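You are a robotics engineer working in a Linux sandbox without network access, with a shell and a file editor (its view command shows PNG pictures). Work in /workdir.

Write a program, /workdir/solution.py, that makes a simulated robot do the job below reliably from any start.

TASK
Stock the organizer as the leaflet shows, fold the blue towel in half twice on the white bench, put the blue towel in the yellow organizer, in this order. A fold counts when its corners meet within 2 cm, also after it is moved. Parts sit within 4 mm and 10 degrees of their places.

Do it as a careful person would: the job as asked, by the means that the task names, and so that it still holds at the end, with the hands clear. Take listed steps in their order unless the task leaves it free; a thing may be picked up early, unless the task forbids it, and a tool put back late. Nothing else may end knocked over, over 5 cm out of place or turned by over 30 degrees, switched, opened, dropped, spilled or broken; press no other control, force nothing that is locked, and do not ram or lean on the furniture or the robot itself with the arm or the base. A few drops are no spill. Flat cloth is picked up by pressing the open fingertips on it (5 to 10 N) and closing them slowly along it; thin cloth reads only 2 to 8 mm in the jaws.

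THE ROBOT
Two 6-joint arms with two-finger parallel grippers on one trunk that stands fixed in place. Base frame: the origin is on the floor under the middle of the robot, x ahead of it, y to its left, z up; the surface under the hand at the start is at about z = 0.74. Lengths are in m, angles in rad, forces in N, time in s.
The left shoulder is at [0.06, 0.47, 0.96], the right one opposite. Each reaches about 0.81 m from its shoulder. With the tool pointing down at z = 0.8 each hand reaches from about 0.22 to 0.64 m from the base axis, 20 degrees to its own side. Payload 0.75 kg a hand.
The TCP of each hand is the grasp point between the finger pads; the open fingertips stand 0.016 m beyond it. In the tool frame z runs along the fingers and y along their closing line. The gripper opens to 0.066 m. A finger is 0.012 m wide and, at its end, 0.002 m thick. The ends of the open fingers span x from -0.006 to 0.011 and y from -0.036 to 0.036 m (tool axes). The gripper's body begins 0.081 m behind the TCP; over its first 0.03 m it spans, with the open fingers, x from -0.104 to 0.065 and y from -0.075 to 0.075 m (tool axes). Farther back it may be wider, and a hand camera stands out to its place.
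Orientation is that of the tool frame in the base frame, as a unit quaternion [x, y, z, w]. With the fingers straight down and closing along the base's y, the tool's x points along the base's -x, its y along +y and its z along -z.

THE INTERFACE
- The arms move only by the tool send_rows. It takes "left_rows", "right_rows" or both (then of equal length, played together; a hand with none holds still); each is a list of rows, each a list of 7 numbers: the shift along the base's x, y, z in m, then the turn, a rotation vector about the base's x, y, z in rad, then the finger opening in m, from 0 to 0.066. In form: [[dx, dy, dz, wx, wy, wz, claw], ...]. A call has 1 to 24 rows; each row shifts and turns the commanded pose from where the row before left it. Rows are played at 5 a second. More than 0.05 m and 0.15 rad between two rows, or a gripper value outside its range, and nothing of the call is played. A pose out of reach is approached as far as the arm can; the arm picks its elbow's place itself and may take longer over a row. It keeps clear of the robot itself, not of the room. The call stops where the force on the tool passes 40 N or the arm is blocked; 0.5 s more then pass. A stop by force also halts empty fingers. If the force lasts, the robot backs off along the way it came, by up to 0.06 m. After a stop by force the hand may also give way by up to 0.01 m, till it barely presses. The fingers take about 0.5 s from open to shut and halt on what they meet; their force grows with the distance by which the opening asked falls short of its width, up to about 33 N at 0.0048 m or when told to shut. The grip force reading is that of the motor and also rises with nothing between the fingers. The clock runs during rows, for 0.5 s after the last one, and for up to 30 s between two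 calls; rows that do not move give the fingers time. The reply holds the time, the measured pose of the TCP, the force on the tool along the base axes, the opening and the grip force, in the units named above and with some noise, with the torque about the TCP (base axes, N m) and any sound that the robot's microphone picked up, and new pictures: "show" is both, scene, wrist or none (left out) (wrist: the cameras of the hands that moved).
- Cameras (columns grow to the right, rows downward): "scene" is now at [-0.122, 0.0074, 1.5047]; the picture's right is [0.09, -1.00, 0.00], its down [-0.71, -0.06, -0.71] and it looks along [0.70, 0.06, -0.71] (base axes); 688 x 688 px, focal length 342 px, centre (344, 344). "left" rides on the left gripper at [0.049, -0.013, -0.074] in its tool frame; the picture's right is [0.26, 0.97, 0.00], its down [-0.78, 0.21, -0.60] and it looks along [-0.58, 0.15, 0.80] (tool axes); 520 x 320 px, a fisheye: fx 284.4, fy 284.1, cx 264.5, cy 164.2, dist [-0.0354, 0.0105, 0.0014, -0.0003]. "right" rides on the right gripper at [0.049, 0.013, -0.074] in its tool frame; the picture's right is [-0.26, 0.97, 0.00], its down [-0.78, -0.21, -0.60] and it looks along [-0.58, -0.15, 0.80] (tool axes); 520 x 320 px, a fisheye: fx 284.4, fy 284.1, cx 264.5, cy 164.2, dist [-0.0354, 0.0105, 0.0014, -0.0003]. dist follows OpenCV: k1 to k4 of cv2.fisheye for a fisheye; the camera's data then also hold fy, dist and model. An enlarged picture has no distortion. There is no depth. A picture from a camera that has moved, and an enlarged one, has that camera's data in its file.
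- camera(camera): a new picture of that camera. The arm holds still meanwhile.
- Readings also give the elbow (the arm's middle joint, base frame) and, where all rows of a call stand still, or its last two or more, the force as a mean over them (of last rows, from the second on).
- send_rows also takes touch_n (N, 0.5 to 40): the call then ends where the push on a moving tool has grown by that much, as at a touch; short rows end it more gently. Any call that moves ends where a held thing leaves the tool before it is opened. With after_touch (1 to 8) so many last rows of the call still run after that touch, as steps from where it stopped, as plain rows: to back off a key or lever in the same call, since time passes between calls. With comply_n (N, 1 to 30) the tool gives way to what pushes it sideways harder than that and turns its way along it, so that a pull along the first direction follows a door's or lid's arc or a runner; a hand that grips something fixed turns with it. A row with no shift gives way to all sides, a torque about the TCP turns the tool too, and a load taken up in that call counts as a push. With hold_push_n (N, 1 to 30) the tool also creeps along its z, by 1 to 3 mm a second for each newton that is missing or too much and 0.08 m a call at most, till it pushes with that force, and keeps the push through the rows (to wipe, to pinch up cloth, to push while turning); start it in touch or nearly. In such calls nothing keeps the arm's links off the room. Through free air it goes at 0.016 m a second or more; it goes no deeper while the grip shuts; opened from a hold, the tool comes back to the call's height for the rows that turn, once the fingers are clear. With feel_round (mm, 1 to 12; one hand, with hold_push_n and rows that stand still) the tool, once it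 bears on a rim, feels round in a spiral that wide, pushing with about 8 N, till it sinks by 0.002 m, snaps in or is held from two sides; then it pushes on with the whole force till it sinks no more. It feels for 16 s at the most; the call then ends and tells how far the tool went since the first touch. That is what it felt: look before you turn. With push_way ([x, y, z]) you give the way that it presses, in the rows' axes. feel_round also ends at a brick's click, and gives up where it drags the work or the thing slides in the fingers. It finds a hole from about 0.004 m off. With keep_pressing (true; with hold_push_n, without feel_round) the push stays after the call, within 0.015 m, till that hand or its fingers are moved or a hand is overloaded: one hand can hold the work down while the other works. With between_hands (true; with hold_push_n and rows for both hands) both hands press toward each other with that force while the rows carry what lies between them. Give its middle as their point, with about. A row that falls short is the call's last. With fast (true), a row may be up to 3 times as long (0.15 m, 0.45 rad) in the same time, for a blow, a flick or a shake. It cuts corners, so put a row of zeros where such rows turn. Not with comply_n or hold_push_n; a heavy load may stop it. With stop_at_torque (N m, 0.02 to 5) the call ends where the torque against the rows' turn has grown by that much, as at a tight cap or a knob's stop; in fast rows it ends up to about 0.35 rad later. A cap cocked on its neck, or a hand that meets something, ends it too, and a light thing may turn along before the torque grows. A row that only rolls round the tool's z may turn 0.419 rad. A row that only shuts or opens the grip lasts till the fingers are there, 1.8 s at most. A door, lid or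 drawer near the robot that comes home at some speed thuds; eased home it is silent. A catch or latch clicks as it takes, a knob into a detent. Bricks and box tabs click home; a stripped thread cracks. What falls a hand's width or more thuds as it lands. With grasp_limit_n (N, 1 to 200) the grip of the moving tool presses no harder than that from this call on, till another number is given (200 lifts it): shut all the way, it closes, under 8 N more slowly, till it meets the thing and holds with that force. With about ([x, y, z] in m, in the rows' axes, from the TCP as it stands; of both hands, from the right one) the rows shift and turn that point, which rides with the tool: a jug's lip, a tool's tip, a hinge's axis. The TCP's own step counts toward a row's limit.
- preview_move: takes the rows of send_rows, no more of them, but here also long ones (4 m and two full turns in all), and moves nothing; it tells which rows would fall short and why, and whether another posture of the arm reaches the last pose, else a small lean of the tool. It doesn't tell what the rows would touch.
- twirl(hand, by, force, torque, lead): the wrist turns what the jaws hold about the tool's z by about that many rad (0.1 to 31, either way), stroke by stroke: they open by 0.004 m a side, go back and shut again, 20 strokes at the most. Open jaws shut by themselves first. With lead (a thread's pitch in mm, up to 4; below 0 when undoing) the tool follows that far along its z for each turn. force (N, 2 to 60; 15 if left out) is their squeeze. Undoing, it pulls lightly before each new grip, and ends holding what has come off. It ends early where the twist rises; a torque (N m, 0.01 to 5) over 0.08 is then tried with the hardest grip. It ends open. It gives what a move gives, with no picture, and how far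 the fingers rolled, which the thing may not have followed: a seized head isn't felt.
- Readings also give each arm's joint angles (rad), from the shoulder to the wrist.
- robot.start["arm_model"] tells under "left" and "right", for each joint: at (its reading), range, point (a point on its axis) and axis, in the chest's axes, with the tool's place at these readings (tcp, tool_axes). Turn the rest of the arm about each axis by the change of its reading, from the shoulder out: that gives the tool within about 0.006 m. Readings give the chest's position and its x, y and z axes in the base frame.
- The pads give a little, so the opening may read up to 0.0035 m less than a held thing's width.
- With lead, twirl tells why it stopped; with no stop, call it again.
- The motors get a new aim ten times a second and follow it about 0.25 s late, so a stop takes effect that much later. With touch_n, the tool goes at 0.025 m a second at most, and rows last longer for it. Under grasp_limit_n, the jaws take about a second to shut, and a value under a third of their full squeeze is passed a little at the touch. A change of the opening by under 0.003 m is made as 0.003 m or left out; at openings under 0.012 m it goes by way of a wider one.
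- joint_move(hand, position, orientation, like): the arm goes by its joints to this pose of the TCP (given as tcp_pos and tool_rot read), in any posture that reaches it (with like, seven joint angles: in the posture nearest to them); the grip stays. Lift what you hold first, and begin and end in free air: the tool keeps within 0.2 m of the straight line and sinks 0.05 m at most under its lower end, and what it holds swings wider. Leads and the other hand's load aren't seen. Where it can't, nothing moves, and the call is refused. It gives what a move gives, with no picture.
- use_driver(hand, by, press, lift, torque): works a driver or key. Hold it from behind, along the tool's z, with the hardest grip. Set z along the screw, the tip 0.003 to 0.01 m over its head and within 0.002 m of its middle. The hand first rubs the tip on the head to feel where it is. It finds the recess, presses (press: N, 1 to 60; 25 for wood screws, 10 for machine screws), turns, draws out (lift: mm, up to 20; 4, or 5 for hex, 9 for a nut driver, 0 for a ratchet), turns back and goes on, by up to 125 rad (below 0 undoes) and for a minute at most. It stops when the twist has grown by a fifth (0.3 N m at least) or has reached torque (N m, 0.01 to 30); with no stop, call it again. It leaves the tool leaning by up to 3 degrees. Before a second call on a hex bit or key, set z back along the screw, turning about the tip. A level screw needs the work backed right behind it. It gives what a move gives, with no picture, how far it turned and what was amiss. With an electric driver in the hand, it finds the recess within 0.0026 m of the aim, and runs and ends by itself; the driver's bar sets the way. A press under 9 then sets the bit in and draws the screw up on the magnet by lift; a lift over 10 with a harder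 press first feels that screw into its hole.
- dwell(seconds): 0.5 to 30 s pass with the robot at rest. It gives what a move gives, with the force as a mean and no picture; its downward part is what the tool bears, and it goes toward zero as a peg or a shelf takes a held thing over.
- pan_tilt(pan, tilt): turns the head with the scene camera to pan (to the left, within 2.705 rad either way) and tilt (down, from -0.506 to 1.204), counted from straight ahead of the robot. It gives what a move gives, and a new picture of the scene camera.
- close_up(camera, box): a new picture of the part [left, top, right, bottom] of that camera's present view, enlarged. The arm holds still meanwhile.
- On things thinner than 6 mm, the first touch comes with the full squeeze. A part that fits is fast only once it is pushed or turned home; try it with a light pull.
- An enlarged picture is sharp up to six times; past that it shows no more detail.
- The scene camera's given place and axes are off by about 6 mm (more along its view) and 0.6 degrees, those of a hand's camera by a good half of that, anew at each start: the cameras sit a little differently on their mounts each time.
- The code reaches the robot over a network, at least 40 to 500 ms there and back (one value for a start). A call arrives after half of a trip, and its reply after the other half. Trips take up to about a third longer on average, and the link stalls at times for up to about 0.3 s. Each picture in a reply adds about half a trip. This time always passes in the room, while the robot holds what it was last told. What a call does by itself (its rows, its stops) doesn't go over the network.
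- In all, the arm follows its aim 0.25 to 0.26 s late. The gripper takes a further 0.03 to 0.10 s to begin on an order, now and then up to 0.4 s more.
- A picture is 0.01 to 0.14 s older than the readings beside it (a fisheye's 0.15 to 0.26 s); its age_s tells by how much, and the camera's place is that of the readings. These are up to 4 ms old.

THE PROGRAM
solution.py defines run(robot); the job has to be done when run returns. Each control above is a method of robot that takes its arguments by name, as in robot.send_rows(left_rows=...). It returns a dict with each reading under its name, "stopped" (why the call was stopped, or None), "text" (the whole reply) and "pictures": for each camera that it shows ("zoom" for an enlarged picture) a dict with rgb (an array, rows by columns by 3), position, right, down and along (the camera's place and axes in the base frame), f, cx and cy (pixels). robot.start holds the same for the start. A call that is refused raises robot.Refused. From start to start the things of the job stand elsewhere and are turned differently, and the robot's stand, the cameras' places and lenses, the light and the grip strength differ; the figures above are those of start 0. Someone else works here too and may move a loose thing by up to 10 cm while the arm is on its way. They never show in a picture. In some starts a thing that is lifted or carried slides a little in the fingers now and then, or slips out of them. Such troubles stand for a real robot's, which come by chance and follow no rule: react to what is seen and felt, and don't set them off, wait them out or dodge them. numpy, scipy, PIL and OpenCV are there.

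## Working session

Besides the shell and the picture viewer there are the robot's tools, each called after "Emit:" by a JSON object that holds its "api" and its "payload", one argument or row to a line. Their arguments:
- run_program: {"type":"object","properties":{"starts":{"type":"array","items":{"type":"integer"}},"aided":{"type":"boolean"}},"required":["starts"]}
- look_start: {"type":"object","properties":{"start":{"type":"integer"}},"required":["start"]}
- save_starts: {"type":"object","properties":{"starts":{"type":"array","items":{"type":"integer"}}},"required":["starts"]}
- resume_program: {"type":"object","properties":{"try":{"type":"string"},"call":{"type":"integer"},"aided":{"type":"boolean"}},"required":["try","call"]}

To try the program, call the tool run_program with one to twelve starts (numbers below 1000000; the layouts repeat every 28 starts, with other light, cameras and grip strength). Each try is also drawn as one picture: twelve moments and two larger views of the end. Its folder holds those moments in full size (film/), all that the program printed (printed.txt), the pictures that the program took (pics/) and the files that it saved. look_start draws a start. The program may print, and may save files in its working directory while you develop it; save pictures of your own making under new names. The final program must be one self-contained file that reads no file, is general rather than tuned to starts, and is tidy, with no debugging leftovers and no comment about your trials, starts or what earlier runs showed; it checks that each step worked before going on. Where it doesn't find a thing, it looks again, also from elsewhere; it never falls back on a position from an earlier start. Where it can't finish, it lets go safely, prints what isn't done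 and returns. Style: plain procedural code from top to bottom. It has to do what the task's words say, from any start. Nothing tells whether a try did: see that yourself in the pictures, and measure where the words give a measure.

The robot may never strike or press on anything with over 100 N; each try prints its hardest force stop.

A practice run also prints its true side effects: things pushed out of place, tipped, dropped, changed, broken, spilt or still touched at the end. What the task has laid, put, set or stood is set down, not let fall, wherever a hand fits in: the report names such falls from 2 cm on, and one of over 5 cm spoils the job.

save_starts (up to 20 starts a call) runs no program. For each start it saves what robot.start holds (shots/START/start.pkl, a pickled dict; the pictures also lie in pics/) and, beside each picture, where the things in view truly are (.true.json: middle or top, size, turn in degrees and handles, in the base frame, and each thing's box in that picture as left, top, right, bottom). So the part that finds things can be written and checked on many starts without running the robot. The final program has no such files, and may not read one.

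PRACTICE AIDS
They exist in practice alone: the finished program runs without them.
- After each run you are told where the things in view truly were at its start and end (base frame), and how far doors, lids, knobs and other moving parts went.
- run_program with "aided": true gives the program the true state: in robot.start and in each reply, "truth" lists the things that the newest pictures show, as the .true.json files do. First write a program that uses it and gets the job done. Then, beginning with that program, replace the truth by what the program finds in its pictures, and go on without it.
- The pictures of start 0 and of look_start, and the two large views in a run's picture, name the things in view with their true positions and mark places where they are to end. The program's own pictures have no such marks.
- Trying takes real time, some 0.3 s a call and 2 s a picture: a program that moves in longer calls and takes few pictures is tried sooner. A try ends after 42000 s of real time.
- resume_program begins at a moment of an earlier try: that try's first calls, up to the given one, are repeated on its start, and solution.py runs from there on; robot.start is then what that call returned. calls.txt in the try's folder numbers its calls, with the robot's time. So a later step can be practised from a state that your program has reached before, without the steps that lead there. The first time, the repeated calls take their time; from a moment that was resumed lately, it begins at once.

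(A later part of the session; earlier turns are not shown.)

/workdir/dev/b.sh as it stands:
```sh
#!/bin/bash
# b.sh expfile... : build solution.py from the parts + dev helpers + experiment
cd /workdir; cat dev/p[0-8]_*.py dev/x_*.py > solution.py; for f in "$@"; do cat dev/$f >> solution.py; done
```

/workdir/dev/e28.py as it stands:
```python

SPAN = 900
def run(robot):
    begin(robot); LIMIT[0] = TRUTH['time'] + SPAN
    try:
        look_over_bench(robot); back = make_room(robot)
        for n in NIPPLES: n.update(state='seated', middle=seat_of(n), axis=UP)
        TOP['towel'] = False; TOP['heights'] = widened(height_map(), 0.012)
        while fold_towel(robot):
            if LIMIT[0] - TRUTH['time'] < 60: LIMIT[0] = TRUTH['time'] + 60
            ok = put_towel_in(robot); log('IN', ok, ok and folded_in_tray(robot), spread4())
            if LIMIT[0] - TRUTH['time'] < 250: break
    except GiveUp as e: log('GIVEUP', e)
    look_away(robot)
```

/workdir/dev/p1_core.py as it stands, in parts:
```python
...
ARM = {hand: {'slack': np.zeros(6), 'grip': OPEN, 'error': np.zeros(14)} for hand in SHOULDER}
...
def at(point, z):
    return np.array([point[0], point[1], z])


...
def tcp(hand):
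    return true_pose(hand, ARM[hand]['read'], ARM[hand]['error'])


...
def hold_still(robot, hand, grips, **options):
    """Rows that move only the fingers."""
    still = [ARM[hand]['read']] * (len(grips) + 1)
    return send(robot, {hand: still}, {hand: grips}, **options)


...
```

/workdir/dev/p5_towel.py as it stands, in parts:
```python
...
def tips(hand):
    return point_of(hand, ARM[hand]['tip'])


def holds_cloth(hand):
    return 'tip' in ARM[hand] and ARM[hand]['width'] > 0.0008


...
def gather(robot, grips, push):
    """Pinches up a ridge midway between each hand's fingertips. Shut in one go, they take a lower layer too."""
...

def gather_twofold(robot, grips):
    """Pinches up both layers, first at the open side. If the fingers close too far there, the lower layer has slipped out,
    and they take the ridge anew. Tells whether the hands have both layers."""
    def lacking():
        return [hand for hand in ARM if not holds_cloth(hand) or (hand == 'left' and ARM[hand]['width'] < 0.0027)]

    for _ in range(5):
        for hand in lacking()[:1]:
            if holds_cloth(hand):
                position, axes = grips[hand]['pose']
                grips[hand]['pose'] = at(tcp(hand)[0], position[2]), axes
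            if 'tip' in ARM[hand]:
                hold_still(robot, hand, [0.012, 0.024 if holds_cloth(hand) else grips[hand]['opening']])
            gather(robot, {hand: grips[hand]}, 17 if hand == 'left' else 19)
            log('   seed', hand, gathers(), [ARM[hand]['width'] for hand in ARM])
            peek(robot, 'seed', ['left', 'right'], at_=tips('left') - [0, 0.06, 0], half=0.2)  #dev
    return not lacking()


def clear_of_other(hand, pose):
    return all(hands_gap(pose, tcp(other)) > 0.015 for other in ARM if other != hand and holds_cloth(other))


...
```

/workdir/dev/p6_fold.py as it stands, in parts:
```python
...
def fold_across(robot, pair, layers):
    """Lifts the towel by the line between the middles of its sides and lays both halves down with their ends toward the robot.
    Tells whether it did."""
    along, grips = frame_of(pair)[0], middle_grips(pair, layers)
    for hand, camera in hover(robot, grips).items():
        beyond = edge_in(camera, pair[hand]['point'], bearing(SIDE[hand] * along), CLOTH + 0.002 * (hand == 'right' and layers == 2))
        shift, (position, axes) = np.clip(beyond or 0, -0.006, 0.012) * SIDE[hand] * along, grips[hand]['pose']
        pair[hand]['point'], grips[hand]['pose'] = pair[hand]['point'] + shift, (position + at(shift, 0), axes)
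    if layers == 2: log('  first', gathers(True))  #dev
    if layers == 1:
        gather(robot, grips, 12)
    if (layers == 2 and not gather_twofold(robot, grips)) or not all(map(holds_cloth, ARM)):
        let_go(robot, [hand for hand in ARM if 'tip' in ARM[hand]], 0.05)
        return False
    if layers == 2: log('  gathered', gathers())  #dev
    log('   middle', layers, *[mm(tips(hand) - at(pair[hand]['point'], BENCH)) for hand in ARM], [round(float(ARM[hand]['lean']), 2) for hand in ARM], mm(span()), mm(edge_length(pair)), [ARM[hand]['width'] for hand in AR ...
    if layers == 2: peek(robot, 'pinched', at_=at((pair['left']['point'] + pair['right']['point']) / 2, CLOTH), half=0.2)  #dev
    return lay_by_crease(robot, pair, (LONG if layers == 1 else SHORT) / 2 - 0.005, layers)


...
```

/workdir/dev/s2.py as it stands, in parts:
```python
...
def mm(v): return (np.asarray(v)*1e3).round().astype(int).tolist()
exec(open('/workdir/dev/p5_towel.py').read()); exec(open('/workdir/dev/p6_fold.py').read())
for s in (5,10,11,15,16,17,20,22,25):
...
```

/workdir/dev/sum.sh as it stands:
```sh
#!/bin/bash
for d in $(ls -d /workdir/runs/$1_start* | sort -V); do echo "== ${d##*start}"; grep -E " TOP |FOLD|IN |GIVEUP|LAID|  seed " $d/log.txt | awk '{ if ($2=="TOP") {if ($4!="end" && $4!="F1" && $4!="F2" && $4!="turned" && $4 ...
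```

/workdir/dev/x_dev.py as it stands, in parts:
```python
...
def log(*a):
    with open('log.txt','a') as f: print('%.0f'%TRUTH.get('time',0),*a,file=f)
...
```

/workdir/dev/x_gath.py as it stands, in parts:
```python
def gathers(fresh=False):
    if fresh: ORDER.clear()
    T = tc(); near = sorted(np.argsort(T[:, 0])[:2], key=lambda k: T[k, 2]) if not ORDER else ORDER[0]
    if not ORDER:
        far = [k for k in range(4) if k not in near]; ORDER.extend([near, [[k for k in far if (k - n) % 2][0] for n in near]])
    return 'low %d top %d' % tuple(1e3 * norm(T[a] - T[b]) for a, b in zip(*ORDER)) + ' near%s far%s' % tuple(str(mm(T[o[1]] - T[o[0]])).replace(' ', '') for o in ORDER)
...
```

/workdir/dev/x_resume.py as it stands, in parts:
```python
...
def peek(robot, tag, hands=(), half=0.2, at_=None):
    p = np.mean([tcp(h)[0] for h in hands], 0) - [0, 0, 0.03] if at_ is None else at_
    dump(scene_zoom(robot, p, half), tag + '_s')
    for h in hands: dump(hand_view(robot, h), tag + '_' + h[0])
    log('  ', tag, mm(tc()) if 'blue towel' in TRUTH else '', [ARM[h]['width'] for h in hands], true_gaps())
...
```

```bash
cd /workdir; python3 - <<'EOF'
s = open('dev/p5_towel.py').read()
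a = s.index("def gather_twofold"); b = s.index("def clear_of_other")
s = s[:a] + '''def gather_twofold(robot, grips):
    """Pinches up both layers, first at the open side. If the fingers close too far there, the lower layer has slipped out,
    and they take the ridge anew."""
    for tries in range(5):
        lacking = [hand for hand in ARM if not holds_cloth(hand) or (hand == 'left' and ARM[hand]['width'] < 0.0027 and tries < 3)]
        for hand in lacking[:1]:
            if holds_cloth(hand):
                position, axes = grips[hand]['pose']
                grips[hand]['pose'] = at(tcp(hand)[0], position[2]), axes
            if 'tip' in ARM[hand]:
                hold_still(robot, hand, [0.012, 0.024 if holds_cloth(hand) else grips[hand]['opening']])
            gather(robot, {hand: grips[hand]}, 17 if hand == 'left' else 19)
            log('   seed', hand, gathers(), [ARM[hand]['width'] for hand in ARM])
            peek(robot, 'seed', ['left', 'right'], at_=tips('left') - [0, 0.06, 0], half=0.2)  #dev


''' + s[b:]
open('dev/p5_towel.py','w').write(s)
s = open('dev/p6_fold.py').read()
s = s.replace("""        gather(robot, grips, 12)
    if (layers == 2 and not gather_twofold(robot, grips)) or not all(map(holds_cloth, ARM)):
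""", """        gather(robot, grips, 12)
    else:
        gather_twofold(robot, grips)
    if not all(map(holds_cloth, ARM)):
""")
open('dev/p6_fold.py','w').write(s)
EOF
dev/b.sh t27.py; (E=0.245 S=0 W=0.002 timeout 550 python3 dev/mock.py 0 2>&1 | tail -8); grep -E "==|seed [lr]|FOLD|PUT|STILL|PATHGAP|CROSS" /tmp/mock/999_start0/log.txt | cut -c1-130 | head -40; dev/b.sh e28.py
```

```text
mock ok: calls 286 sim s 479 pics 42
6 == pair
56 == drag
81 == hang
110 == end right [0.3625 0.0352] [362, 245, 932] [367, 52, 773]
156 == end left [0.3212 0.2242] [338, 219, 765] [541, 24, 755]
186 == pull
201 CROSS True
201 CROSS False
201 == fold 1
236 FOLD1  True
256 == fold 2
276    seed left low 174 top 117 near[-37,-83,23] far[-77,-224,0] [0.002, 0.05]
292    seed left low 174 top 117 near[-37,-83,23] far[-77,-224,0] [0.002, 0.05]
304    seed left low 174 top 117 near[-37,-83,23] far[-77,-224,0] [0.002, 0.05]
316    seed right low 174 top 117 near[-37,-83,23] far[-77,-224,0] [0.002, 0.002]
318       PATHGAP [22] [399, 152, 916] [415, 31, 916]
320       PATHGAP [22] [209, 148, 906] [210, 26, 906]
337 FOLD2 MAX 257  True
337 FOLDED True
366 == draw_into_tray
382 PUT  (array([ 0.565, -0.235]), 0.16999998688697815, 0.15000000596046448, np.float64(3.141592653589793)) [-9]
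382 PUT True
382 STILL True
411 == end left [0.3617 0.1369] [370, 122, 770] [362, -73, 953]
455 == end left [0.3182 0.221 ] [335, 215, 765] [538, 21, 750]
```

```bash
cd /workdir; ls runs | tail -3; tail -15 solution.py; grep -c "" solution.py
```

```text
119_start7
119_start8
119_start9
    cam = scene_zoom(robot, at(fold_corner() + [0.07, 0.16], z), 0.25); dump(cam, tag); log('  ', tag, mm(tc()) if 'blue towel' in TRUTH else '', [ARM[h]['width'] for h in ARM], true_gaps())

SPAN = 900
def run(robot):
    begin(robot); LIMIT[0] = TRUTH['time'] + SPAN
    try:
        look_over_bench(robot); back = make_room(robot)
        for n in NIPPLES: n.update(state='seated', middle=seat_of(n), axis=UP)
        TOP['towel'] = False; TOP['heights'] = widened(height_map(), 0.012)
        while fold_towel(robot):
            if LIMIT[0] - TRUTH['time'] < 60: LIMIT[0] = TRUTH['time'] + 60
            ok = put_towel_in(robot); log('IN', ok, ok and folded_in_tray(robot), spread4())
            if LIMIT[0] - TRUTH['time'] < 250: break
    except GiveUp as e: log('GIVEUP', e)
    look_away(robot)
2904
```

Emit:
{"api": "run_program", "payload": {
  "starts": [2,3,5,6,7,10,11,12,14,20,21,24],
  "aided": true
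}}

```text
start 2: the program ran to its end; ended at 913 s after 488 calls; force stops 0; side effects: shop towel is still touched; picture: runs/120_start2/film.png
truly, at the start (base frame, m): yellow organizer middle [0.496, -0.048, 0.755], turned -92.0 degrees; brass pipe nipple middle [0.428, -0.571, 0.759], turned -101.0 degrees; brass pipe nipple middle [0.574, -0.489, 0.765], turned -70.0 degrees; brass pipe nipple middle [0.501, -0.33, 0.772], turned 42.0 degrees; brass pipe nipple middle [0.412, -0.303, 0.778], turned -93.0 degrees; brass pipe nipple middle [0.498, -0.497, 0.784], turned -75.0 degrees; brass pipe nipple middle [0.469, -0.414, 0.791], turned -71.0 degrees; black pipe nipple middle [0.575, -0.31, 0.759], turned -9.0 degrees; black pipe nipple middle [0.295, -0.163, 0.765], turned -162.0 degrees; black pipe nipple middle [0.402, -0.382, 0.772], turned 151.0 degrees; black pipe nipple middle [0.494, -0.55, 0.778], turned 115.0 degrees; black pipe nipple middle [0.408, -0.444, 0.784], turned 148.0 degrees; black pipe nipple middle [0.682, -0.489, 0.791], turned -122.0 degrees; blue towel middle [0.528, 0.185, 0.757], its own corners [[0.49, 0.174, 0.741], [0.49, 0.097, 0.776], [0.531, 0.08, 0.779], [0.66, 0.287, 0.741]], 37% lying open; white bench top [0.595, 0.015, 0.74], turned -90.0 degrees; yellow organizer top [0.551, -0.05, 0.744], turned -92.0 degrees
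truly, at the end (base frame, m): yellow organizer middle [0.501, -0.223, 0.755], turned -87.0 degrees; brass pipe nipple middle [0.428, -0.571, 0.759], turned -101.0 degrees; black pipe nipple middle [0.295, -0.163, 0.765], turned -162.0 degrees; black pipe nipple middle [0.401, -0.383, 0.772], turned 150.0 degrees; black pipe nipple middle [0.408, -0.444, 0.784], turned 148.0 degrees; blue towel middle [0.499, 0.178, 0.75], its own corners [[0.367, 0.207, 0.741], [0.604, 0.287, 0.745], [0.396, 0.169, 0.75], [0.523, 0.028, 0.742]], 41% lying open; white bench top [0.595, 0.015, 0.74], turned -90.0 degrees; leaflet middle [0.797, -0.116, 0.873], turned -91.0 degrees

start 3: the program ran to its end; ended at 910 s after 514 calls; force stops 3, the hardest at 40 N; side effects: none; picture: runs/120_start3/film.png
truly, at the start (base frame, m): yellow organizer middle [0.454, 0.026, 0.755], turned -97.0 degrees; brass pipe nipple middle [0.612, -0.342, 0.759], turned -51.0 degrees; brass pipe nipple middle [0.526, -0.206, 0.765], turned -89.0 degrees; brass pipe nipple middle [0.437, -0.463, 0.772], turned 41.0 degrees; brass pipe nipple middle [0.469, -0.266, 0.778], turned -14.0 degrees; brass pipe nipple middle [0.562, -0.349, 0.784], turned -77.0 degrees; brass pipe nipple middle [0.322, -0.283, 0.791], turned -83.0 degrees; black pipe nipple middle [0.282, -0.424, 0.759], turned -104.0 degrees; black pipe nipple middle [0.622, -0.466, 0.765], turned -30.0 degrees; black pipe nipple middle [0.497, -0.489, 0.772], turned 43.0 degrees; black pipe nipple middle [0.578, -0.289, 0.778], turned 92.0 degrees; black pipe nipple middle [0.479, -0.374, 0.784], turned -3.0 degrees; black pipe nipple middle [0.708, -0.415, 0.791], turned 74.0 degrees; blue towel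 middle [0.442, 0.368, 0.759], its own corners [[0.412, 0.346, 0.741], [0.407, 0.279, 0.771], [0.415, 0.29, 0.766], [0.477, 0.482, 0.741]], 27% lying open; white bench top [0.595, 0.115, 0.74], turned -90.0 degrees; yellow organizer top [0.508, 0.019, 0.744], turned -97.0 degrees
truly, at the end (base frame, m): yellow organizer middle [0.444, -0.232, 0.755], turned -91.0 degrees; brass pipe nipple middle [0.525, -0.372, 0.765], turned -101.0 degrees; brass pipe nipple middle [0.559, -0.373, 0.784], turned -81.0 degrees; black pipe nipple middle [0.582, -0.376, 0.778], turned 93.0 degrees; blue towel middle [0.501, 0.034, 0.744], its own corners [[0.584, 0.107, 0.742], [0.585, 0.103, 0.742], [0.586, 0.095, 0.741], [0.573, 0.096, 0.745]], 26% lying open; white bench top [0.595, 0.115, 0.74], turned -90.0 degrees; yellow organizer top [0.499, -0.234, 0.744], turned -91.0 degrees; leaflet middle [0.785, -0.149, 0.873], turned -99.0 degrees

start 5: the program ran to its end; ended at 893 s after 504 calls; force stops 2, the hardest at 40 N; side effects: none; picture: runs/120_start5/film.png
truly, at the start (base frame, m): yellow organizer middle [0.485, 0.12, 0.755], turned -87.0 degrees; brass pipe nipple middle [0.593, -0.073, 0.759], turned 70.0 degrees; brass pipe nipple middle [0.359, -0.244, 0.765], turned 86.0 degrees; brass pipe nipple middle [0.37, -0.148, 0.772], turned -150.0 degrees; brass pipe nipple middle [0.32, -0.045, 0.778], turned 89.0 degrees; brass pipe nipple middle [0.415, -0.241, 0.784], turned -114.0 degrees; brass pipe nipple middle [0.539, -0.17, 0.791], turned -79.0 degrees; black pipe nipple middle [0.427, -0.128, 0.759], turned 21.0 degrees; black pipe nipple middle [0.339, -0.385, 0.765], turned 126.0 degrees; black pipe nipple middle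 [0.516, -0.239, 0.772], turned 152.0 degrees; black pipe nipple middle [0.311, -0.286, 0.778], turned 128.0 degrees; black pipe nipple middle [0.385, -0.325, 0.784], turned -179.0 degrees; black pipe nipple middle [0.324, -0.094, 0.791], turned 130.0 degrees; blue towel middle [0.5, 0.449, 0.759], its own corners [[0.463, 0.455, 0.741], [0.405, 0.389, 0.772], [0.457, 0.411, 0.767], [0.614, 0.537, 0.741]], 29% lying open; white bench top [0.595, 0.215, 0.74], turned -90.0 degrees; yellow organizer top [0.54, 0.123, 0.744], turned -87.0 degrees
truly, at the end (base frame, m): yellow organizer middle [0.512, -0.241, 0.755], turned -83.0 degrees; brass pipe nipple middle [0.611, -0.368, 0.759], turned 73.0 degrees; brass pipe nipple middle [0.373, -0.399, 0.765], turned 80.0 degrees; brass pipe nipple middle [0.398, -0.396, 0.772], turned -151.0 degrees; brass pipe nipple middle [0.292, -0.078, 0.751], turned 141.0 degrees; brass pipe nipple middle [0.429, -0.392, 0.784], turned -125.0 degrees; brass pipe nipple middle [0.562, -0.375, 0.791], turned -77.0 degrees; black pipe nipple middle [0.453, -0.391, 0.759], turned 14.0 degrees; black pipe nipple middle [0.339, -0.385, 0.765], turned 126.0 degrees; black pipe nipple middle [0.531, -0.381, 0.772], turned 149.0 degrees; black pipe nipple middle [0.311, -0.286, 0.778], turned 128.0 degrees; black pipe nipple middle [0.393, -0.418, 0.784], turned 163.0 degrees; black pipe nipple middle [0.318, -0.106, 0.791], turned 112.0 degrees; blue towel middle [0.568, -0.243, 0.748], its own corners [[0.636, -0.162, 0.746], [0.636, -0.161, 0.749], [0.636, -0.161, 0.75], [0.64, -0.168, 0.745]], 26% lying open; white bench top [0.595, 0.215, 0.74], turned -90.0 degrees; yellow organizer top [0.566, -0.234, 0.744], turned -83.0 degrees

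start 6: the program ran to its end; ended at 910 s after 437 calls; force stops 0; side effects: shop towel is still touched; picture: runs/120_start6/film.png
truly, at the start (base frame, m): yellow organizer middle [0.545, 0.011, 0.755], turned 4.0 degrees; brass pipe nipple middle [0.48, -0.306, 0.759], turned -107.0 degrees; brass pipe nipple middle [0.571, -0.476, 0.765], turned 33.0 degrees; brass pipe nipple middle [0.42, -0.244, 0.772], turned 158.0 degrees; brass pipe nipple middle [0.664, -0.391, 0.778], turned -115.0 degrees; brass pipe nipple middle [0.544, -0.302, 0.784], turned -59.0 degrees; brass pipe nipple middle [0.573, -0.247, 0.791], turned -77.0 degrees; black pipe nipple middle [0.694, -0.209, 0.759], turned 169.0 degrees; black pipe nipple middle [0.39, -0.454, 0.765], turned 31.0 degrees; black pipe nipple middle [0.612, -0.393, 0.772], turned -93.0 degrees; black pipe nipple middle [0.657, -0.459, 0.778], turned -100.0 degrees; black pipe nipple middle [0.497, -0.37, 0.784], turned 50.0 degrees; black pipe nipple middle [0.487, -0.462, 0.791], turned -159.0 degrees; blue towel middle [0.6, 0.361, 0.758], its own corners [[0.577, 0.347, 0.741], [0.552, 0.28, 0.76], [0.653, 0.236, 0.741], [0.686, 0.464, 0.741]], 31% lying open; white bench top [0.695, 0.115, 0.74], turned -90.0 degrees; yellow organizer top [0.541, 0.066, 0.744], turned 4.0 degrees
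truly, at the end (base frame, m): yellow organizer middle [0.564, -0.221, 0.755], turned 11.0 degrees; brass pipe nipple middle [0.571, -0.476, 0.765], turned 33.0 degrees; brass pipe nipple middle [0.664, -0.391, 0.778], turned -115.0 degrees; brass pipe nipple middle [0.559, -0.401, 0.784], turned -61.0 degrees; brass pipe nipple middle [0.594, -0.393, 0.791], turned -75.0 degrees; black pipe nipple middle [0.724, -0.37, 0.759], turned -179.0 degrees; black pipe nipple middle [0.617, -0.399, 0.772], turned -90.0 degrees; black pipe nipple middle [0.657, -0.459, 0.778], turned -100.0 degrees; black pipe nipple middle [0.513, -0.412, 0.784], turned 90.0 degrees; blue towel middle [0.504, 0.2, 0.744], its own corners [[0.587, 0.399, 0.75], [0.366, 0.228, 0.741], [0.571, 0.003, 0.744], [0.367, 0.18, 0.752]], 53% lying open; white bench top [0.695, 0.115, 0.74], turned -90.0 degrees; yellow organizer top [0.553, -0.167, 0.744], turned 11.0 degrees; leaflet middle [0.871, -0.233, 0.873], turned -104.0 degrees

start 7: the program ran to its end; ended at 909 s after 468 calls; force stops 2, the hardest at 40 N; side effects: shop towel is still touched; picture: runs/120_start7/film.png
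truly, at the start (base frame, m): yellow organizer middle [0.514, 0.013, 0.755], turned -59.0 degrees; brass pipe nipple middle [0.39, -0.431, 0.759], turned -79.0 degrees; brass pipe nipple middle [0.627, -0.418, 0.765], turned -92.0 degrees; brass pipe nipple middle [0.658, -0.353, 0.772], turned 11.0 degrees; brass pipe nipple middle [0.317, -0.402, 0.778], turned -113.0 degrees; brass pipe nipple middle [0.546, -0.348, 0.784], turned -71.0 degrees; brass pipe nipple middle [0.603, -0.295, 0.791], turned -93.0 degrees; black pipe nipple middle [0.33, -0.281, 0.759], turned -46.0 degrees; black pipe nipple middle [0.455, -0.307, 0.765], turned 80.0 degrees; black pipe nipple middle [0.506, -0.253, 0.772], turned -53.0 degrees; black pipe nipple middle [0.413, -0.247, 0.778], turned 46.0 degrees; black pipe nipple middle [0.685, -0.255, 0.784], turned 71.0 degrees; black pipe nipple middle [0.376, -0.366, 0.791], turned -1.0 degrees; blue towel middle [0.542, 0.415, 0.759], its own corners [[0.508, 0.411, 0.741], [0.472, 0.345, 0.779], [0.486, 0.354, 0.769], [0.66, 0.499, 0.741]], 28% lying open; white bench top [0.645, 0.165, 0.74], turned -90.0 degrees; yellow organizer top [0.561, 0.041, 0.744], turned -59.0 degrees
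truly, at the end (base frame, m): yellow organizer middle [0.578, -0.182, 0.755], turned -81.0 degrees; brass pipe nipple middle [0.627, -0.418, 0.765], turned -92.0 degrees; brass pipe nipple middle [0.658, -0.353, 0.772], turned 11.0 degrees; brass pipe nipple middle [0.546, -0.348, 0.784], turned -71.0 degrees; brass pipe nipple middle [0.607, -0.318, 0.791], turned -92.0 degrees; black pipe nipple middle [0.518, -0.335, 0.772], turned -47.0 degrees; black pipe nipple middle [0.404, -0.254, 0.778], turned 37.0 degrees; black pipe nipple middle [0.694, -0.307, 0.784], turned 63.0 degrees; blue towel middle [0.345, 0.17, 0.954], its own corners [[0.334, 0.031, 1.101], [0.342, 0.304, 1.085], [0.36, 0.317, 0.793], [0.354, 0.045, 0.807]], 15% lying open; white bench top [0.645, 0.165, 0.74], turned -90.0 degrees; yellow organizer top [0.633, -0.174, 0.744], turned -81.0 degrees

start 10: the program ran to its end; ended at 916 s after 502 calls; force stops 1, the hardest at 43 N; side effects: shop towel is still touched; picture: runs/120_start10/film.png
truly, at the start (base frame, m): yellow organizer middle [0.44, -0.026, 0.755], turned -84.0 degrees; brass pipe nipple middle [0.44, -0.482, 0.759], turned 38.0 degrees; brass pipe nipple middle [0.569, -0.312, 0.765], turned 140.0 degrees; brass pipe nipple middle [0.574, -0.237, 0.772], turned 86.0 degrees; brass pipe nipple middle [0.536, -0.443, 0.778], turned 119.0 degrees; brass pipe nipple middle [0.496, -0.305, 0.784], turned -85.0 degrees; brass pipe nipple middle [0.441, -0.213, 0.791], turned -102.0 degrees; black pipe nipple middle [0.293, -0.477, 0.759], turned -5.0 degrees; black pipe nipple middle [0.595, -0.425, 0.765], turned -153.0 degrees; black pipe nipple middle [0.392, -0.412, 0.772], turned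 105.0 degrees; black pipe nipple middle [0.354, -0.329, 0.778], turned 24.0 degrees; black pipe nipple middle [0.409, -0.351, 0.784], turned 13.0 degrees; black pipe nipple middle [0.344, -0.262, 0.791], turned -128.0 degrees; blue towel middle [0.474, 0.38, 0.754], its own corners [[0.445, 0.372, 0.741], [0.426, 0.294, 0.767], [0.51, 0.254, 0.741], [0.56, 0.515, 0.741]], 37% lying open; white bench top [0.595, 0.115, 0.74], turned -90.0 degrees; yellow organizer top [0.494, -0.021, 0.744], turned -84.0 degrees
truly, at the end (base frame, m): yellow organizer middle [0.454, -0.224, 0.755], turned -88.0 degrees; brass pipe nipple middle [0.44, -0.482, 0.759], turned 38.0 degrees; brass pipe nipple middle [0.564, -0.359, 0.765], turned 120.0 degrees; brass pipe nipple middle [0.586, -0.358, 0.772], turned 94.0 degrees; brass pipe nipple middle [0.449, -0.362, 0.791], turned -100.0 degrees; black pipe nipple middle [0.392, -0.412, 0.772], turned 105.0 degrees; black pipe nipple middle [0.364, -0.367, 0.778], turned 45.0 degrees; black pipe nipple middle [0.41, -0.366, 0.784], turned 14.0 degrees; black pipe nipple middle [0.338, -0.368, 0.791], turned -122.0 degrees; blue towel middle [0.388, 0.098, 0.743], its own corners [[0.511, 0.183, 0.749], [0.28, 0.18, 0.754], [0.268, 0.184, 0.743], [0.508, 0.183, 0.741]], 46% lying open; white bench top [0.595, 0.115, 0.74], turned -90.0 degrees; yellow organizer top [0.509, -0.222, 0.744], turned -88.0 degrees; leaflet middle [0.762, -0.094, 0.873], turned -84.0 degrees

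start 11: the program ran to its end; ended at 910 s after 444 calls; force stops 1, the hardest at 40 N; side effects: shop towel is still touched; picture: runs/120_start11/film.png
truly, at the start (base frame, m): yellow organizer middle [0.529, -0.024, 0.755], turned -97.0 degrees; brass pipe nipple middle [0.59, -0.448, 0.759], turned 131.0 degrees; brass pipe nipple middle [0.344, -0.416, 0.765], turned -9.0 degrees; brass pipe nipple middle [0.327, -0.223, 0.772], turned -149.0 degrees; brass pipe nipple middle [0.49, -0.37, 0.778], turned 60.0 degrees; brass pipe nipple middle [0.499, -0.225, 0.784], turned -122.0 degrees; brass pipe nipple middle [0.434, -0.226, 0.791], turned -60.0 degrees; black pipe nipple middle [0.369, -0.309, 0.759], turned 32.0 degrees; black pipe nipple middle [0.61, -0.264, 0.765], turned -135.0 degrees; black pipe nipple middle [0.598, -0.327, 0.772], turned -179.0 degrees; black pipe nipple middle [0.531, -0.28, 0.778], turned -40.0 degrees; black pipe nipple middle [0.708, -0.269, 0.784], turned 95.0 degrees; black pipe nipple middle [0.419, -0.365, 0.791], turned 169.0 degrees; blue towel middle [0.582, 0.362, 0.758], its own corners [[0.538, 0.357, 0.741], [0.504, 0.295, 0.76], [0.518, 0.305, 0.762], [0.681, 0.437, 0.741]], 28% lying open; white bench top [0.645, 0.165, 0.74], turned -90.0 degrees; yellow organizer top [0.584, -0.031, 0.744], turned -97.0 degrees
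truly, at the end (base frame, m): yellow organizer middle [0.52, -0.22, 0.755], turned -90.0 degrees; brass pipe nipple middle [0.344, -0.416, 0.765], turned -9.0 degrees; brass pipe nipple middle [0.327, -0.223, 0.772], turned -149.0 degrees; brass pipe nipple middle [0.489, -0.376, 0.778], turned 56.0 degrees; brass pipe nipple middle [0.499, -0.358, 0.784], turned -124.0 degrees; brass pipe nipple middle [0.437, -0.357, 0.791], turned -57.0 degrees; black pipe nipple middle [0.369, -0.361, 0.759], turned 34.0 degrees; black pipe nipple middle [0.416, -0.369, 0.791], turned 167.0 degrees; blue towel middle [0.4, -0.046, 0.801], its own corners [[0.393, 0.144, 0.745], [0.421, -0.046, 0.741], [0.339, -0.11, 0.924], [0.316, -0.114, 0.775]], 23% lying open; white bench top [0.645, 0.165, 0.74], turned -90.0 degrees; yellow organizer top [0.575, -0.22, 0.744], turned -90.0 degrees

start 12: the program ran to its end; ended at 911 s after 506 calls; force stops 0; side effects: shop towel is still touched; picture: runs/120_start12/film.png
truly, at the start (base frame, m): yellow organizer middle [0.459, -0.084, 0.755], turned -95.0 degrees; brass pipe nipple middle [0.671, -0.399, 0.759], turned 128.0 degrees; brass pipe nipple middle [0.304, -0.294, 0.765], turned -163.0 degrees; brass pipe nipple middle [0.319, -0.397, 0.772], turned 149.0 degrees; brass pipe nipple middle [0.302, -0.356, 0.778], turned 168.0 degrees; brass pipe nipple middle [0.416, -0.379, 0.784], turned -76.0 degrees; brass pipe nipple middle [0.492, -0.333, 0.791], turned -111.0 degrees; black pipe nipple middle [0.582, -0.305, 0.759], turned 69.0 degrees; black pipe nipple middle [0.573, -0.368, 0.765], turned 86.0 degrees; black pipe nipple middle [0.511, -0.403, 0.772], turned -117.0 degrees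; black pipe nipple middle [0.356, -0.338, 0.778], turned 159.0 degrees; black pipe nipple middle [0.365, -0.274, 0.784], turned -2.0 degrees; black pipe nipple middle [0.657, -0.3, 0.791], turned 154.0 degrees; blue towel middle [0.5, 0.29, 0.758], its own corners [[0.466, 0.292, 0.741], [0.405, 0.236, 0.757], [0.446, 0.253, 0.756], [0.604, 0.379, 0.741]], 27% lying open; white bench top [0.595, 0.115, 0.74], turned -90.0 degrees; yellow organizer top [0.514, -0.09, 0.744], turned -95.0 degrees
truly, at the end (base frame, m): yellow organizer middle [0.455, -0.231, 0.755], turned -91.0 degrees; blue towel middle [0.462, 0.156, 0.744], its own corners [[0.323, 0.0, 0.747], [0.581, -0.002, 0.757], [0.606, 0.323, 0.749], [0.318, 0.305, 0.741]], 86% lying open; white bench top [0.595, 0.115, 0.74], turned -90.0 degrees; leaflet middle [0.803, -0.075, 0.873], turned -94.0 degrees

start 14: the program ran to its end; ended at 770 s after 436 calls; force stops 2, the hardest at 40 N; side effects: none; picture: runs/120_start14/film.png
truly, at the start (base frame, m): yellow organizer middle [0.481, 0.057, 0.755], turned -81.0 degrees; brass pipe nipple middle [0.318, -0.249, 0.759], turned 29.0 degrees; brass pipe nipple middle [0.301, -0.39, 0.765], turned -79.0 degrees; brass pipe nipple middle [0.294, -0.321, 0.772], turned 82.0 degrees; brass pipe nipple middle [0.584, -0.285, 0.778], turned -111.0 degrees; brass pipe nipple middle [0.443, -0.391, 0.784], turned -116.0 degrees; brass pipe nipple middle [0.448, -0.27, 0.791], turned -86.0 degrees; black pipe nipple middle [0.642, -0.237, 0.759], turned 170.0 degrees; black pipe nipple middle [0.472, -0.494, 0.765], turned 173.0 degrees; black pipe nipple middle [0.311, -0.143, 0.772], turned -80.0 degrees; black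 pipe nipple middle [0.479, -0.339, 0.778], turned -96.0 degrees; black pipe nipple middle [0.643, -0.291, 0.784], turned 149.0 degrees; black pipe nipple middle [0.324, -0.452, 0.791], turned 165.0 degrees; blue towel middle [0.457, 0.354, 0.755], its own corners [[0.425, 0.33, 0.741], [0.415, 0.256, 0.762], [0.438, 0.289, 0.751], [0.549, 0.476, 0.741]], 32% lying open; white bench top [0.595, 0.115, 0.74], turned -90.0 degrees; yellow organizer top [0.535, 0.065, 0.744], turned -81.0 degrees
truly, at the end (base frame, m): yellow organizer middle [0.524, -0.233, 0.755], turned -83.0 degrees; brass pipe nipple middle [0.318, -0.249, 0.759], turned 29.0 degrees; brass pipe nipple middle [0.301, -0.39, 0.765], turned -79.0 degrees; brass pipe nipple middle [0.294, -0.321, 0.772], turned 82.0 degrees; brass pipe nipple middle [0.596, -0.363, 0.778], turned -115.0 degrees; brass pipe nipple middle [0.443, -0.391, 0.784], turned -116.0 degrees; brass pipe nipple middle [0.461, -0.38, 0.791], turned -92.0 degrees; black pipe nipple middle [0.472, -0.494, 0.765], turned 173.0 degrees; black pipe nipple middle [0.311, -0.143, 0.772], turned -80.0 degrees; black pipe nipple middle [0.487, -0.38, 0.778], turned -92.0 degrees; black pipe nipple middle [0.646, -0.359, 0.784], turned 130.0 degrees; black pipe nipple middle [0.324, -0.452, 0.791], turned 165.0 degrees; blue towel middle [0.581, -0.24, 0.748], its own corners [[0.647, -0.161, 0.753], [0.646, -0.165, 0.745], [0.648, -0.159, 0.746], [0.648, -0.159, 0.748]], 26% lying open; yellow organizer top [0.579, -0.226, 0.744], turned -83.0 degrees; hose cap middle [0.31, -0.78, 0.748], turned -90.0 degrees; hose cap middle [0.4, -0.775, 0.748], turned -90.0 degrees

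start 20: the program ran to its end; ended at 909 s after 486 calls; force stops 2, the hardest at 40 N; side effects: shop towel is still touched; picture: runs/120_start20/film.png
truly, at the start (base frame, m): yellow organizer middle [0.528, -0.062, 0.755], turned -108.0 degrees; brass pipe nipple middle [0.7, -0.284, 0.759], turned -23.0 degrees; brass pipe nipple middle [0.623, -0.521, 0.765], turned -169.0 degrees; brass pipe nipple middle [0.366, -0.451, 0.772], turned -152.0 degrees; brass pipe nipple middle [0.64, -0.463, 0.778], turned -77.0 degrees; brass pipe nipple middle [0.44, -0.47, 0.784], turned -124.0 degrees; brass pipe nipple middle [0.4, -0.306, 0.791], turned -71.0 degrees; black pipe nipple middle [0.578, -0.41, 0.759], turned -61.0 degrees; black pipe nipple middle [0.617, -0.296, 0.765], turned 142.0 degrees; black pipe nipple middle [0.423, -0.402, 0.772], turned 28.0 degrees; black pipe nipple middle [0.478, -0.412, 0.778], turned 140.0 degrees; black pipe nipple middle [0.705, -0.344, 0.784], turned -27.0 degrees; black pipe nipple middle [0.474, -0.338, 0.791], turned -88.0 degrees; blue towel middle [0.533, 0.317, 0.758], its own corners [[0.507, 0.297, 0.741], [0.494, 0.219, 0.761], [0.514, 0.234, 0.759], [0.599, 0.449, 0.741]], 29% lying open; white bench top [0.645, 0.065, 0.74], turned -90.0 degrees; yellow organizer top [0.58, -0.079, 0.744], turned -108.0 degrees
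truly, at the end (base frame, m): yellow organizer middle [0.493, -0.233, 0.755], turned -97.0 degrees; brass pipe nipple middle [0.7, -0.284, 0.759], turned -23.0 degrees; brass pipe nipple middle [0.623, -0.521, 0.765], turned -169.0 degrees; brass pipe nipple middle [0.64, -0.463, 0.778], turned -77.0 degrees; brass pipe nipple middle [0.44, -0.47, 0.784], turned -124.0 degrees; black pipe nipple middle [0.606, -0.389, 0.765], turned 123.0 degrees; black pipe nipple middle [0.423, -0.402, 0.772], turned 28.0 degrees; black pipe nipple middle [0.478, -0.412, 0.778], turned 140.0 degrees; black pipe nipple middle [0.705, -0.344, 0.784], turned -27.0 degrees; black pipe nipple middle [0.471, -0.373, 0.791], turned -87.0 degrees; blue towel middle [0.38, 0.154, 0.785], its own corners [[0.396, 0.233, 0.956], [0.373, 0.169, 0.741], [0.434, 0.119, 0.749], [0.423, 0.122, 0.742]], 17% lying open; white bench top [0.645, 0.065, 0.74], turned -90.0 degrees

start 21: the program ran to its end; ended at 911 s after 476 calls; force stops 1, the hardest at 40 N; side effects: shop towel is still touched; picture: runs/120_start21/film.png
truly, at the start (base frame, m): yellow organizer middle [0.551, 0.069, 0.755], turned -87.0 degrees; brass pipe nipple middle [0.459, -0.17, 0.759], turned 138.0 degrees; brass pipe nipple middle [0.537, -0.349, 0.765], turned 120.0 degrees; brass pipe nipple middle [0.504, -0.218, 0.772], turned 123.0 degrees; brass pipe nipple middle [0.396, -0.277, 0.778], turned 5.0 degrees; brass pipe nipple middle [0.624, -0.3, 0.784], turned -90.0 degrees; brass pipe nipple middle [0.6, -0.208, 0.791], turned -80.0 degrees; black pipe nipple middle [0.713, -0.266, 0.759], turned 172.0 degrees; black pipe nipple middle [0.656, -0.213, 0.765], turned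 -73.0 degrees; black pipe nipple middle [0.634, -0.15, 0.772], turned 49.0 degrees; black pipe nipple middle [0.603, -0.356, 0.778], turned -128.0 degrees; black pipe nipple middle [0.496, -0.281, 0.784], turned -35.0 degrees; black pipe nipple middle [0.436, -0.335, 0.791], turned 64.0 degrees; blue towel middle [0.541, 0.403, 0.767], its own corners [[0.524, 0.402, 0.741], [0.476, 0.335, 0.762], [0.484, 0.338, 0.763], [0.579, 0.498, 0.741]], 19% lying open; white bench top [0.695, 0.215, 0.74], turned -90.0 degrees; yellow organizer top [0.606, 0.073, 0.744], turned -87.0 degrees
truly, at the end (base frame, m): yellow organizer middle [0.57, -0.209, 0.755], turned -80.0 degrees; blue towel middle [0.44, 0.097, 1.0], its own corners [[0.484, 0.099, 0.926], [0.467, 0.072, 1.17], [0.442, 0.075, 0.919], [0.448, 0.163, 0.808]], 14% lying open; white bench top [0.695, 0.215, 0.74], turned -90.0 degrees

start 24: the program ran to its end; ended at 910 s after 454 calls; force stops 0; side effects: shop towel is still touched; picture: runs/120_start24/film.png
truly, at the start (base frame, m): yellow organizer middle [0.429, -0.008, 0.755], turned -86.0 degrees; brass pipe nipple middle [0.32, -0.368, 0.759], turned -78.0 degrees; brass pipe nipple middle [0.329, -0.413, 0.765], turned 70.0 degrees; brass pipe nipple middle [0.268, -0.325, 0.772], turned -122.0 degrees; brass pipe nipple middle [0.41, -0.272, 0.778], turned -138.0 degrees; brass pipe nipple middle [0.51, -0.363, 0.784], turned -56.0 degrees; brass pipe nipple middle [0.334, -0.273, 0.791], turned -104.0 degrees; black pipe nipple middle [0.356, -0.465, 0.759], turned -126.0 degrees; black pipe nipple middle [0.385, -0.405, 0.765], turned 13.0 degrees; black pipe nipple middle [0.411, -0.21, 0.772],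 turned 101.0 degrees; black pipe nipple middle [0.572, -0.377, 0.778], turned -107.0 degrees; black pipe nipple middle [0.294, -0.224, 0.784], turned -126.0 degrees; black pipe nipple middle [0.586, -0.214, 0.791], turned -108.0 degrees; blue towel middle [0.409, 0.237, 0.755], its own corners [[0.368, 0.234, 0.741], [0.315, 0.178, 0.764], [0.418, 0.12, 0.742], [0.54, 0.298, 0.741]], 35% lying open; white bench top [0.545, 0.065, 0.74], turned -90.0 degrees; yellow organizer top [0.484, -0.004, 0.744], turned -86.0 degrees
truly, at the end (base frame, m): yellow organizer middle [0.44, -0.235, 0.755], turned -92.0 degrees; brass pipe nipple middle [0.315, -0.376, 0.759], turned -87.0 degrees; brass pipe nipple middle [0.329, -0.413, 0.765], turned 70.0 degrees; brass pipe nipple middle [0.261, -0.339, 0.772], turned -139.0 degrees; brass pipe nipple middle [0.397, -0.373, 0.778], turned -153.0 degrees; brass pipe nipple middle [0.509, -0.376, 0.784], turned -60.0 degrees; black pipe nipple middle [0.356, -0.465, 0.759], turned -126.0 degrees; black pipe nipple middle [0.385, -0.405, 0.765], turned 13.0 degrees; black pipe nipple middle [0.422, -0.376, 0.772], turned 101.0 degrees; black pipe nipple middle [0.567, -0.386, 0.778], turned -115.0 degrees; black pipe nipple middle [0.292, -0.372, 0.784], turned -123.0 degrees; black pipe nipple middle [0.593, -0.381, 0.791], turned -118.0 degrees; blue towel middle [0.366, 0.317, 0.756], its own corners [[0.49, 0.325, 0.741], [0.417, 0.312, 0.741], [0.304, 0.209, 0.748], [0.305, 0.203, 0.761]], 25% lying open; white bench top [0.545, 0.065, 0.74], turned -90.0 degrees; hose cap middle [0.26, -0.83, 0.748], turned -90.0 degrees; hose cap middle [0.35, -0.825, 0.748], turned -90.0 degrees
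```

```bash
cd /workdir; bash dev/sum.sh 120
```

```text
== 2
0:drag0.14@26 1:pair0.28@56 2:laid@110 3:fold@123 L1-/[7] [F1 True] seed0.0501] seed0-3[0,4,1] seed0.0057] seed0-3[0,2,1] L2-/15 [F2 16 True] 7:staged@267 [IN True True 8] 9:hang0.00@296 12:laid@402 13:fold@416 L1-/[9] [F1 True] seed0.0501] seed0-3[-13,-6,2] seed0.0501] seed0-3[-12,-5,3] seed0.0501] seed0-3[-11,-4,2] seed0.0071] seed1-2[24,-16,3] 17:laid@603 20:laid@688 21:pair0.52@700 22:laid@751 23:hang0.00@762 27:hang0.02@847 [GIVEUP time limit ] 
== 3
0:drag0.00@50 1:drag0.20@83 2:pair0.30@111 3:laid@163 11:pair0.29@350 12:laid@397 13:hang0.00@408 16:laid@504 17:fold@519 L1-/[21] [F1 False] 19:pair0.49@559 20:laid@600 21:fold@608 L1-/[8] [F1 True] seed0.0503] seed2-1[0,3,1] seed0.0068] seed2-1[-1,-1,2] L2-/14 [F2 14 True] 25:staged@735 27:staged@762 29:staged@807 31:staged@837 33:staged@891 [GIVEUP time limit ] 
== 5
0:drag0.00@39 1:pair0.44@71 2:laid@110 3:pair0.71@123 4:laid@170 5:pair0.63@183 6:laid@227 7:pair0.40@238 12:laid@418 13:hang0.14@429 16:laid@525 17:fold@540 L1-/[97] [F1 False] 19:pair0.90@580 20:laid@641 21:fold@652 L1-/[40] [F1 False] 23:pair0.83@690 24:laid@734 25:fold@742 L1-/[7] [F1 True] seed0.0504] seed2-1[-1,2,1] seed0.0039] seed2-1[0,2,2] L2-/12 [F2 12 True] 29:staged@864 [IN True True 9] 
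== 6
0:drag0.00@28 1:pair0.31@65 2:laid@118 3:pull0.00@144 4:fold@148 L1-/[14] [F1 False] 6:pair0.92@195 7:laid@238 8:hang0.30@248 16:drag0.06@471 17:drag0.00@500 18:pair0.41@531 19:laid@581 20:pull0.00@606 21:fold@610 22:fold@638 23:pull0.00@684 24:drag0.00@689 25:drag0.00@713 26:hang0.31@745 [GIVEUP time limit ] 
== 7
0:drag0.00@48 1:pair0.40@76 2:laid@120 3:fold@132 L1-/[17] [F1 False] 5:pair0.57@169 6:laid@229 7:fold@241 L1-/[13] [F1 False] 9:hang0.54@278 11:laid@354 12:hang0.18@365 14:hang0.06@402 16:laid@454 17:hang0.10@466 25:hang0.08@688 29:laid@806 30:pair0.60@817 31:laid@868 [GIVEUP time limit ] 
== 10
0:drag0.00@24 1:pair0.57@62 2:laid@102 4:laid@144 5:pair0.34@159 6:laid@200 7:fold@211 L1-/[11] [F1 True] seed0.0497] seed2-1[-3,6,2] seed0.0041] seed2-1[-4,3,2] L2-/34 [F2 36 False] 11:hang0.00@327 13:laid@378 14:pair0.82@387 15:laid@424 17:laid@464 18:fold@479 L1-/[10] [F1 True] seed0.0504] seed2-1[2,7,8] seed0.0043] seed2-1[4,4,7] L2-/12 [F2 12 True] 22:staged@606 [IN True True 11] 24:hang0.00@631 26:hang0.00@661 29:laid@758 30:pair0.80@777 31:laid@820 32:fold@838 L1-/[17] [F1 True] [GIVEUP time limit ] 
== 11
0:drag0.00@42 1:pair0.44@74 2:laid@125 10:hang0.08@388 12:hang0.04@427 14:laid@487 15:pair0.30@499 16:laid@554 17:hang0.09@570 21:laid@709 22:hang0.00@723 24:laid@783 25:hang0.00@793 [GIVEUP time limit ] 
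== 12
0:drag0.00@24 1:pair0.23@55 2:laid@101 3:drag0.23@115 4:pair0.60@143 5:laid@189 6:pair0.42@206 7:laid@249 9:laid@305 10:fold@316 L1-/[7] [F1 True] seed0.0503] seed0-3[-1,5,7] seed0.0009] seed0-3[-2,1,7] 14:hang0.00@441 16:hang0.05@476 18:hang0.00@512 24:laid@671 25:pair0.37@685 26:laid@727 28:laid@766 29:drag0.04@776 30:drag0.00@802 31:pair0.25@825 32:laid@868 [GIVEUP time limit ] 
== 14
0:drag0.00@25 1:pair0.37@56 2:laid@101 10:pair0.28@286 11:laid@332 12:drag0.10@344 13:drag0.00@369 14:hang0.17@395 19:laid@544 20:pair0.31@559 21:laid@606 22:fold@620 L1-/[9] [F1 True] seed0.0497] seed0-3[2,3,3] seed0.0035] seed0-3[1,2,2] L2-/13 [F2 13 True] 26:staged@741 [IN True True 9] 
== 20
0:drag0.00@26 1:pair0.26@57 2:laid@102 3:fold@118 L1-/[8] [F1 True] seed0.0496] seed0-3[3,3,4] seed0.0027] seed0-3[3,2,3] L2-/23 [F2 22 False] 7:hang0.00@227 15:hang0.21@465 17:laid@516 18:hang0.08@528 20:laid@586 21:hang0.09@599 23:hang0.00@630 31:hang0.07@856 [GIVEUP time limit ] 
== 21
0:drag0.00@51 1:drag0.18@83 2:drag0.00@113 3:drag0.07@147 4:pair0.10@176 5:laid@226 6:hang0.21@239 10:hang0.03@319 12:hang0.09@372 16:hang0.14@456 18:hang0.00@495 20:laid@548 21:hang0.17@560 29:hang0.16@777 [GIVEUP time limit ] 
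== 24
0:pull0.12@41 1:pull0.15@59 2:pair0.76@64 7:pair0.37@321 8:laid@367 9:pair0.66@381 10:laid@430 11:fold@445 L1-/[41] [F1 False] 13:pair0.82@485 14:laid@543 15:fold@557 16:pair0.86@585 17:laid@633 18:fold@646 L1-/[68] [F1 False] 20:hang0.82@693 24:hang0.04@791 26:laid@849 27:hang0.00@858 29:hang0.00@897 [GIVEUP time limit ] 
```

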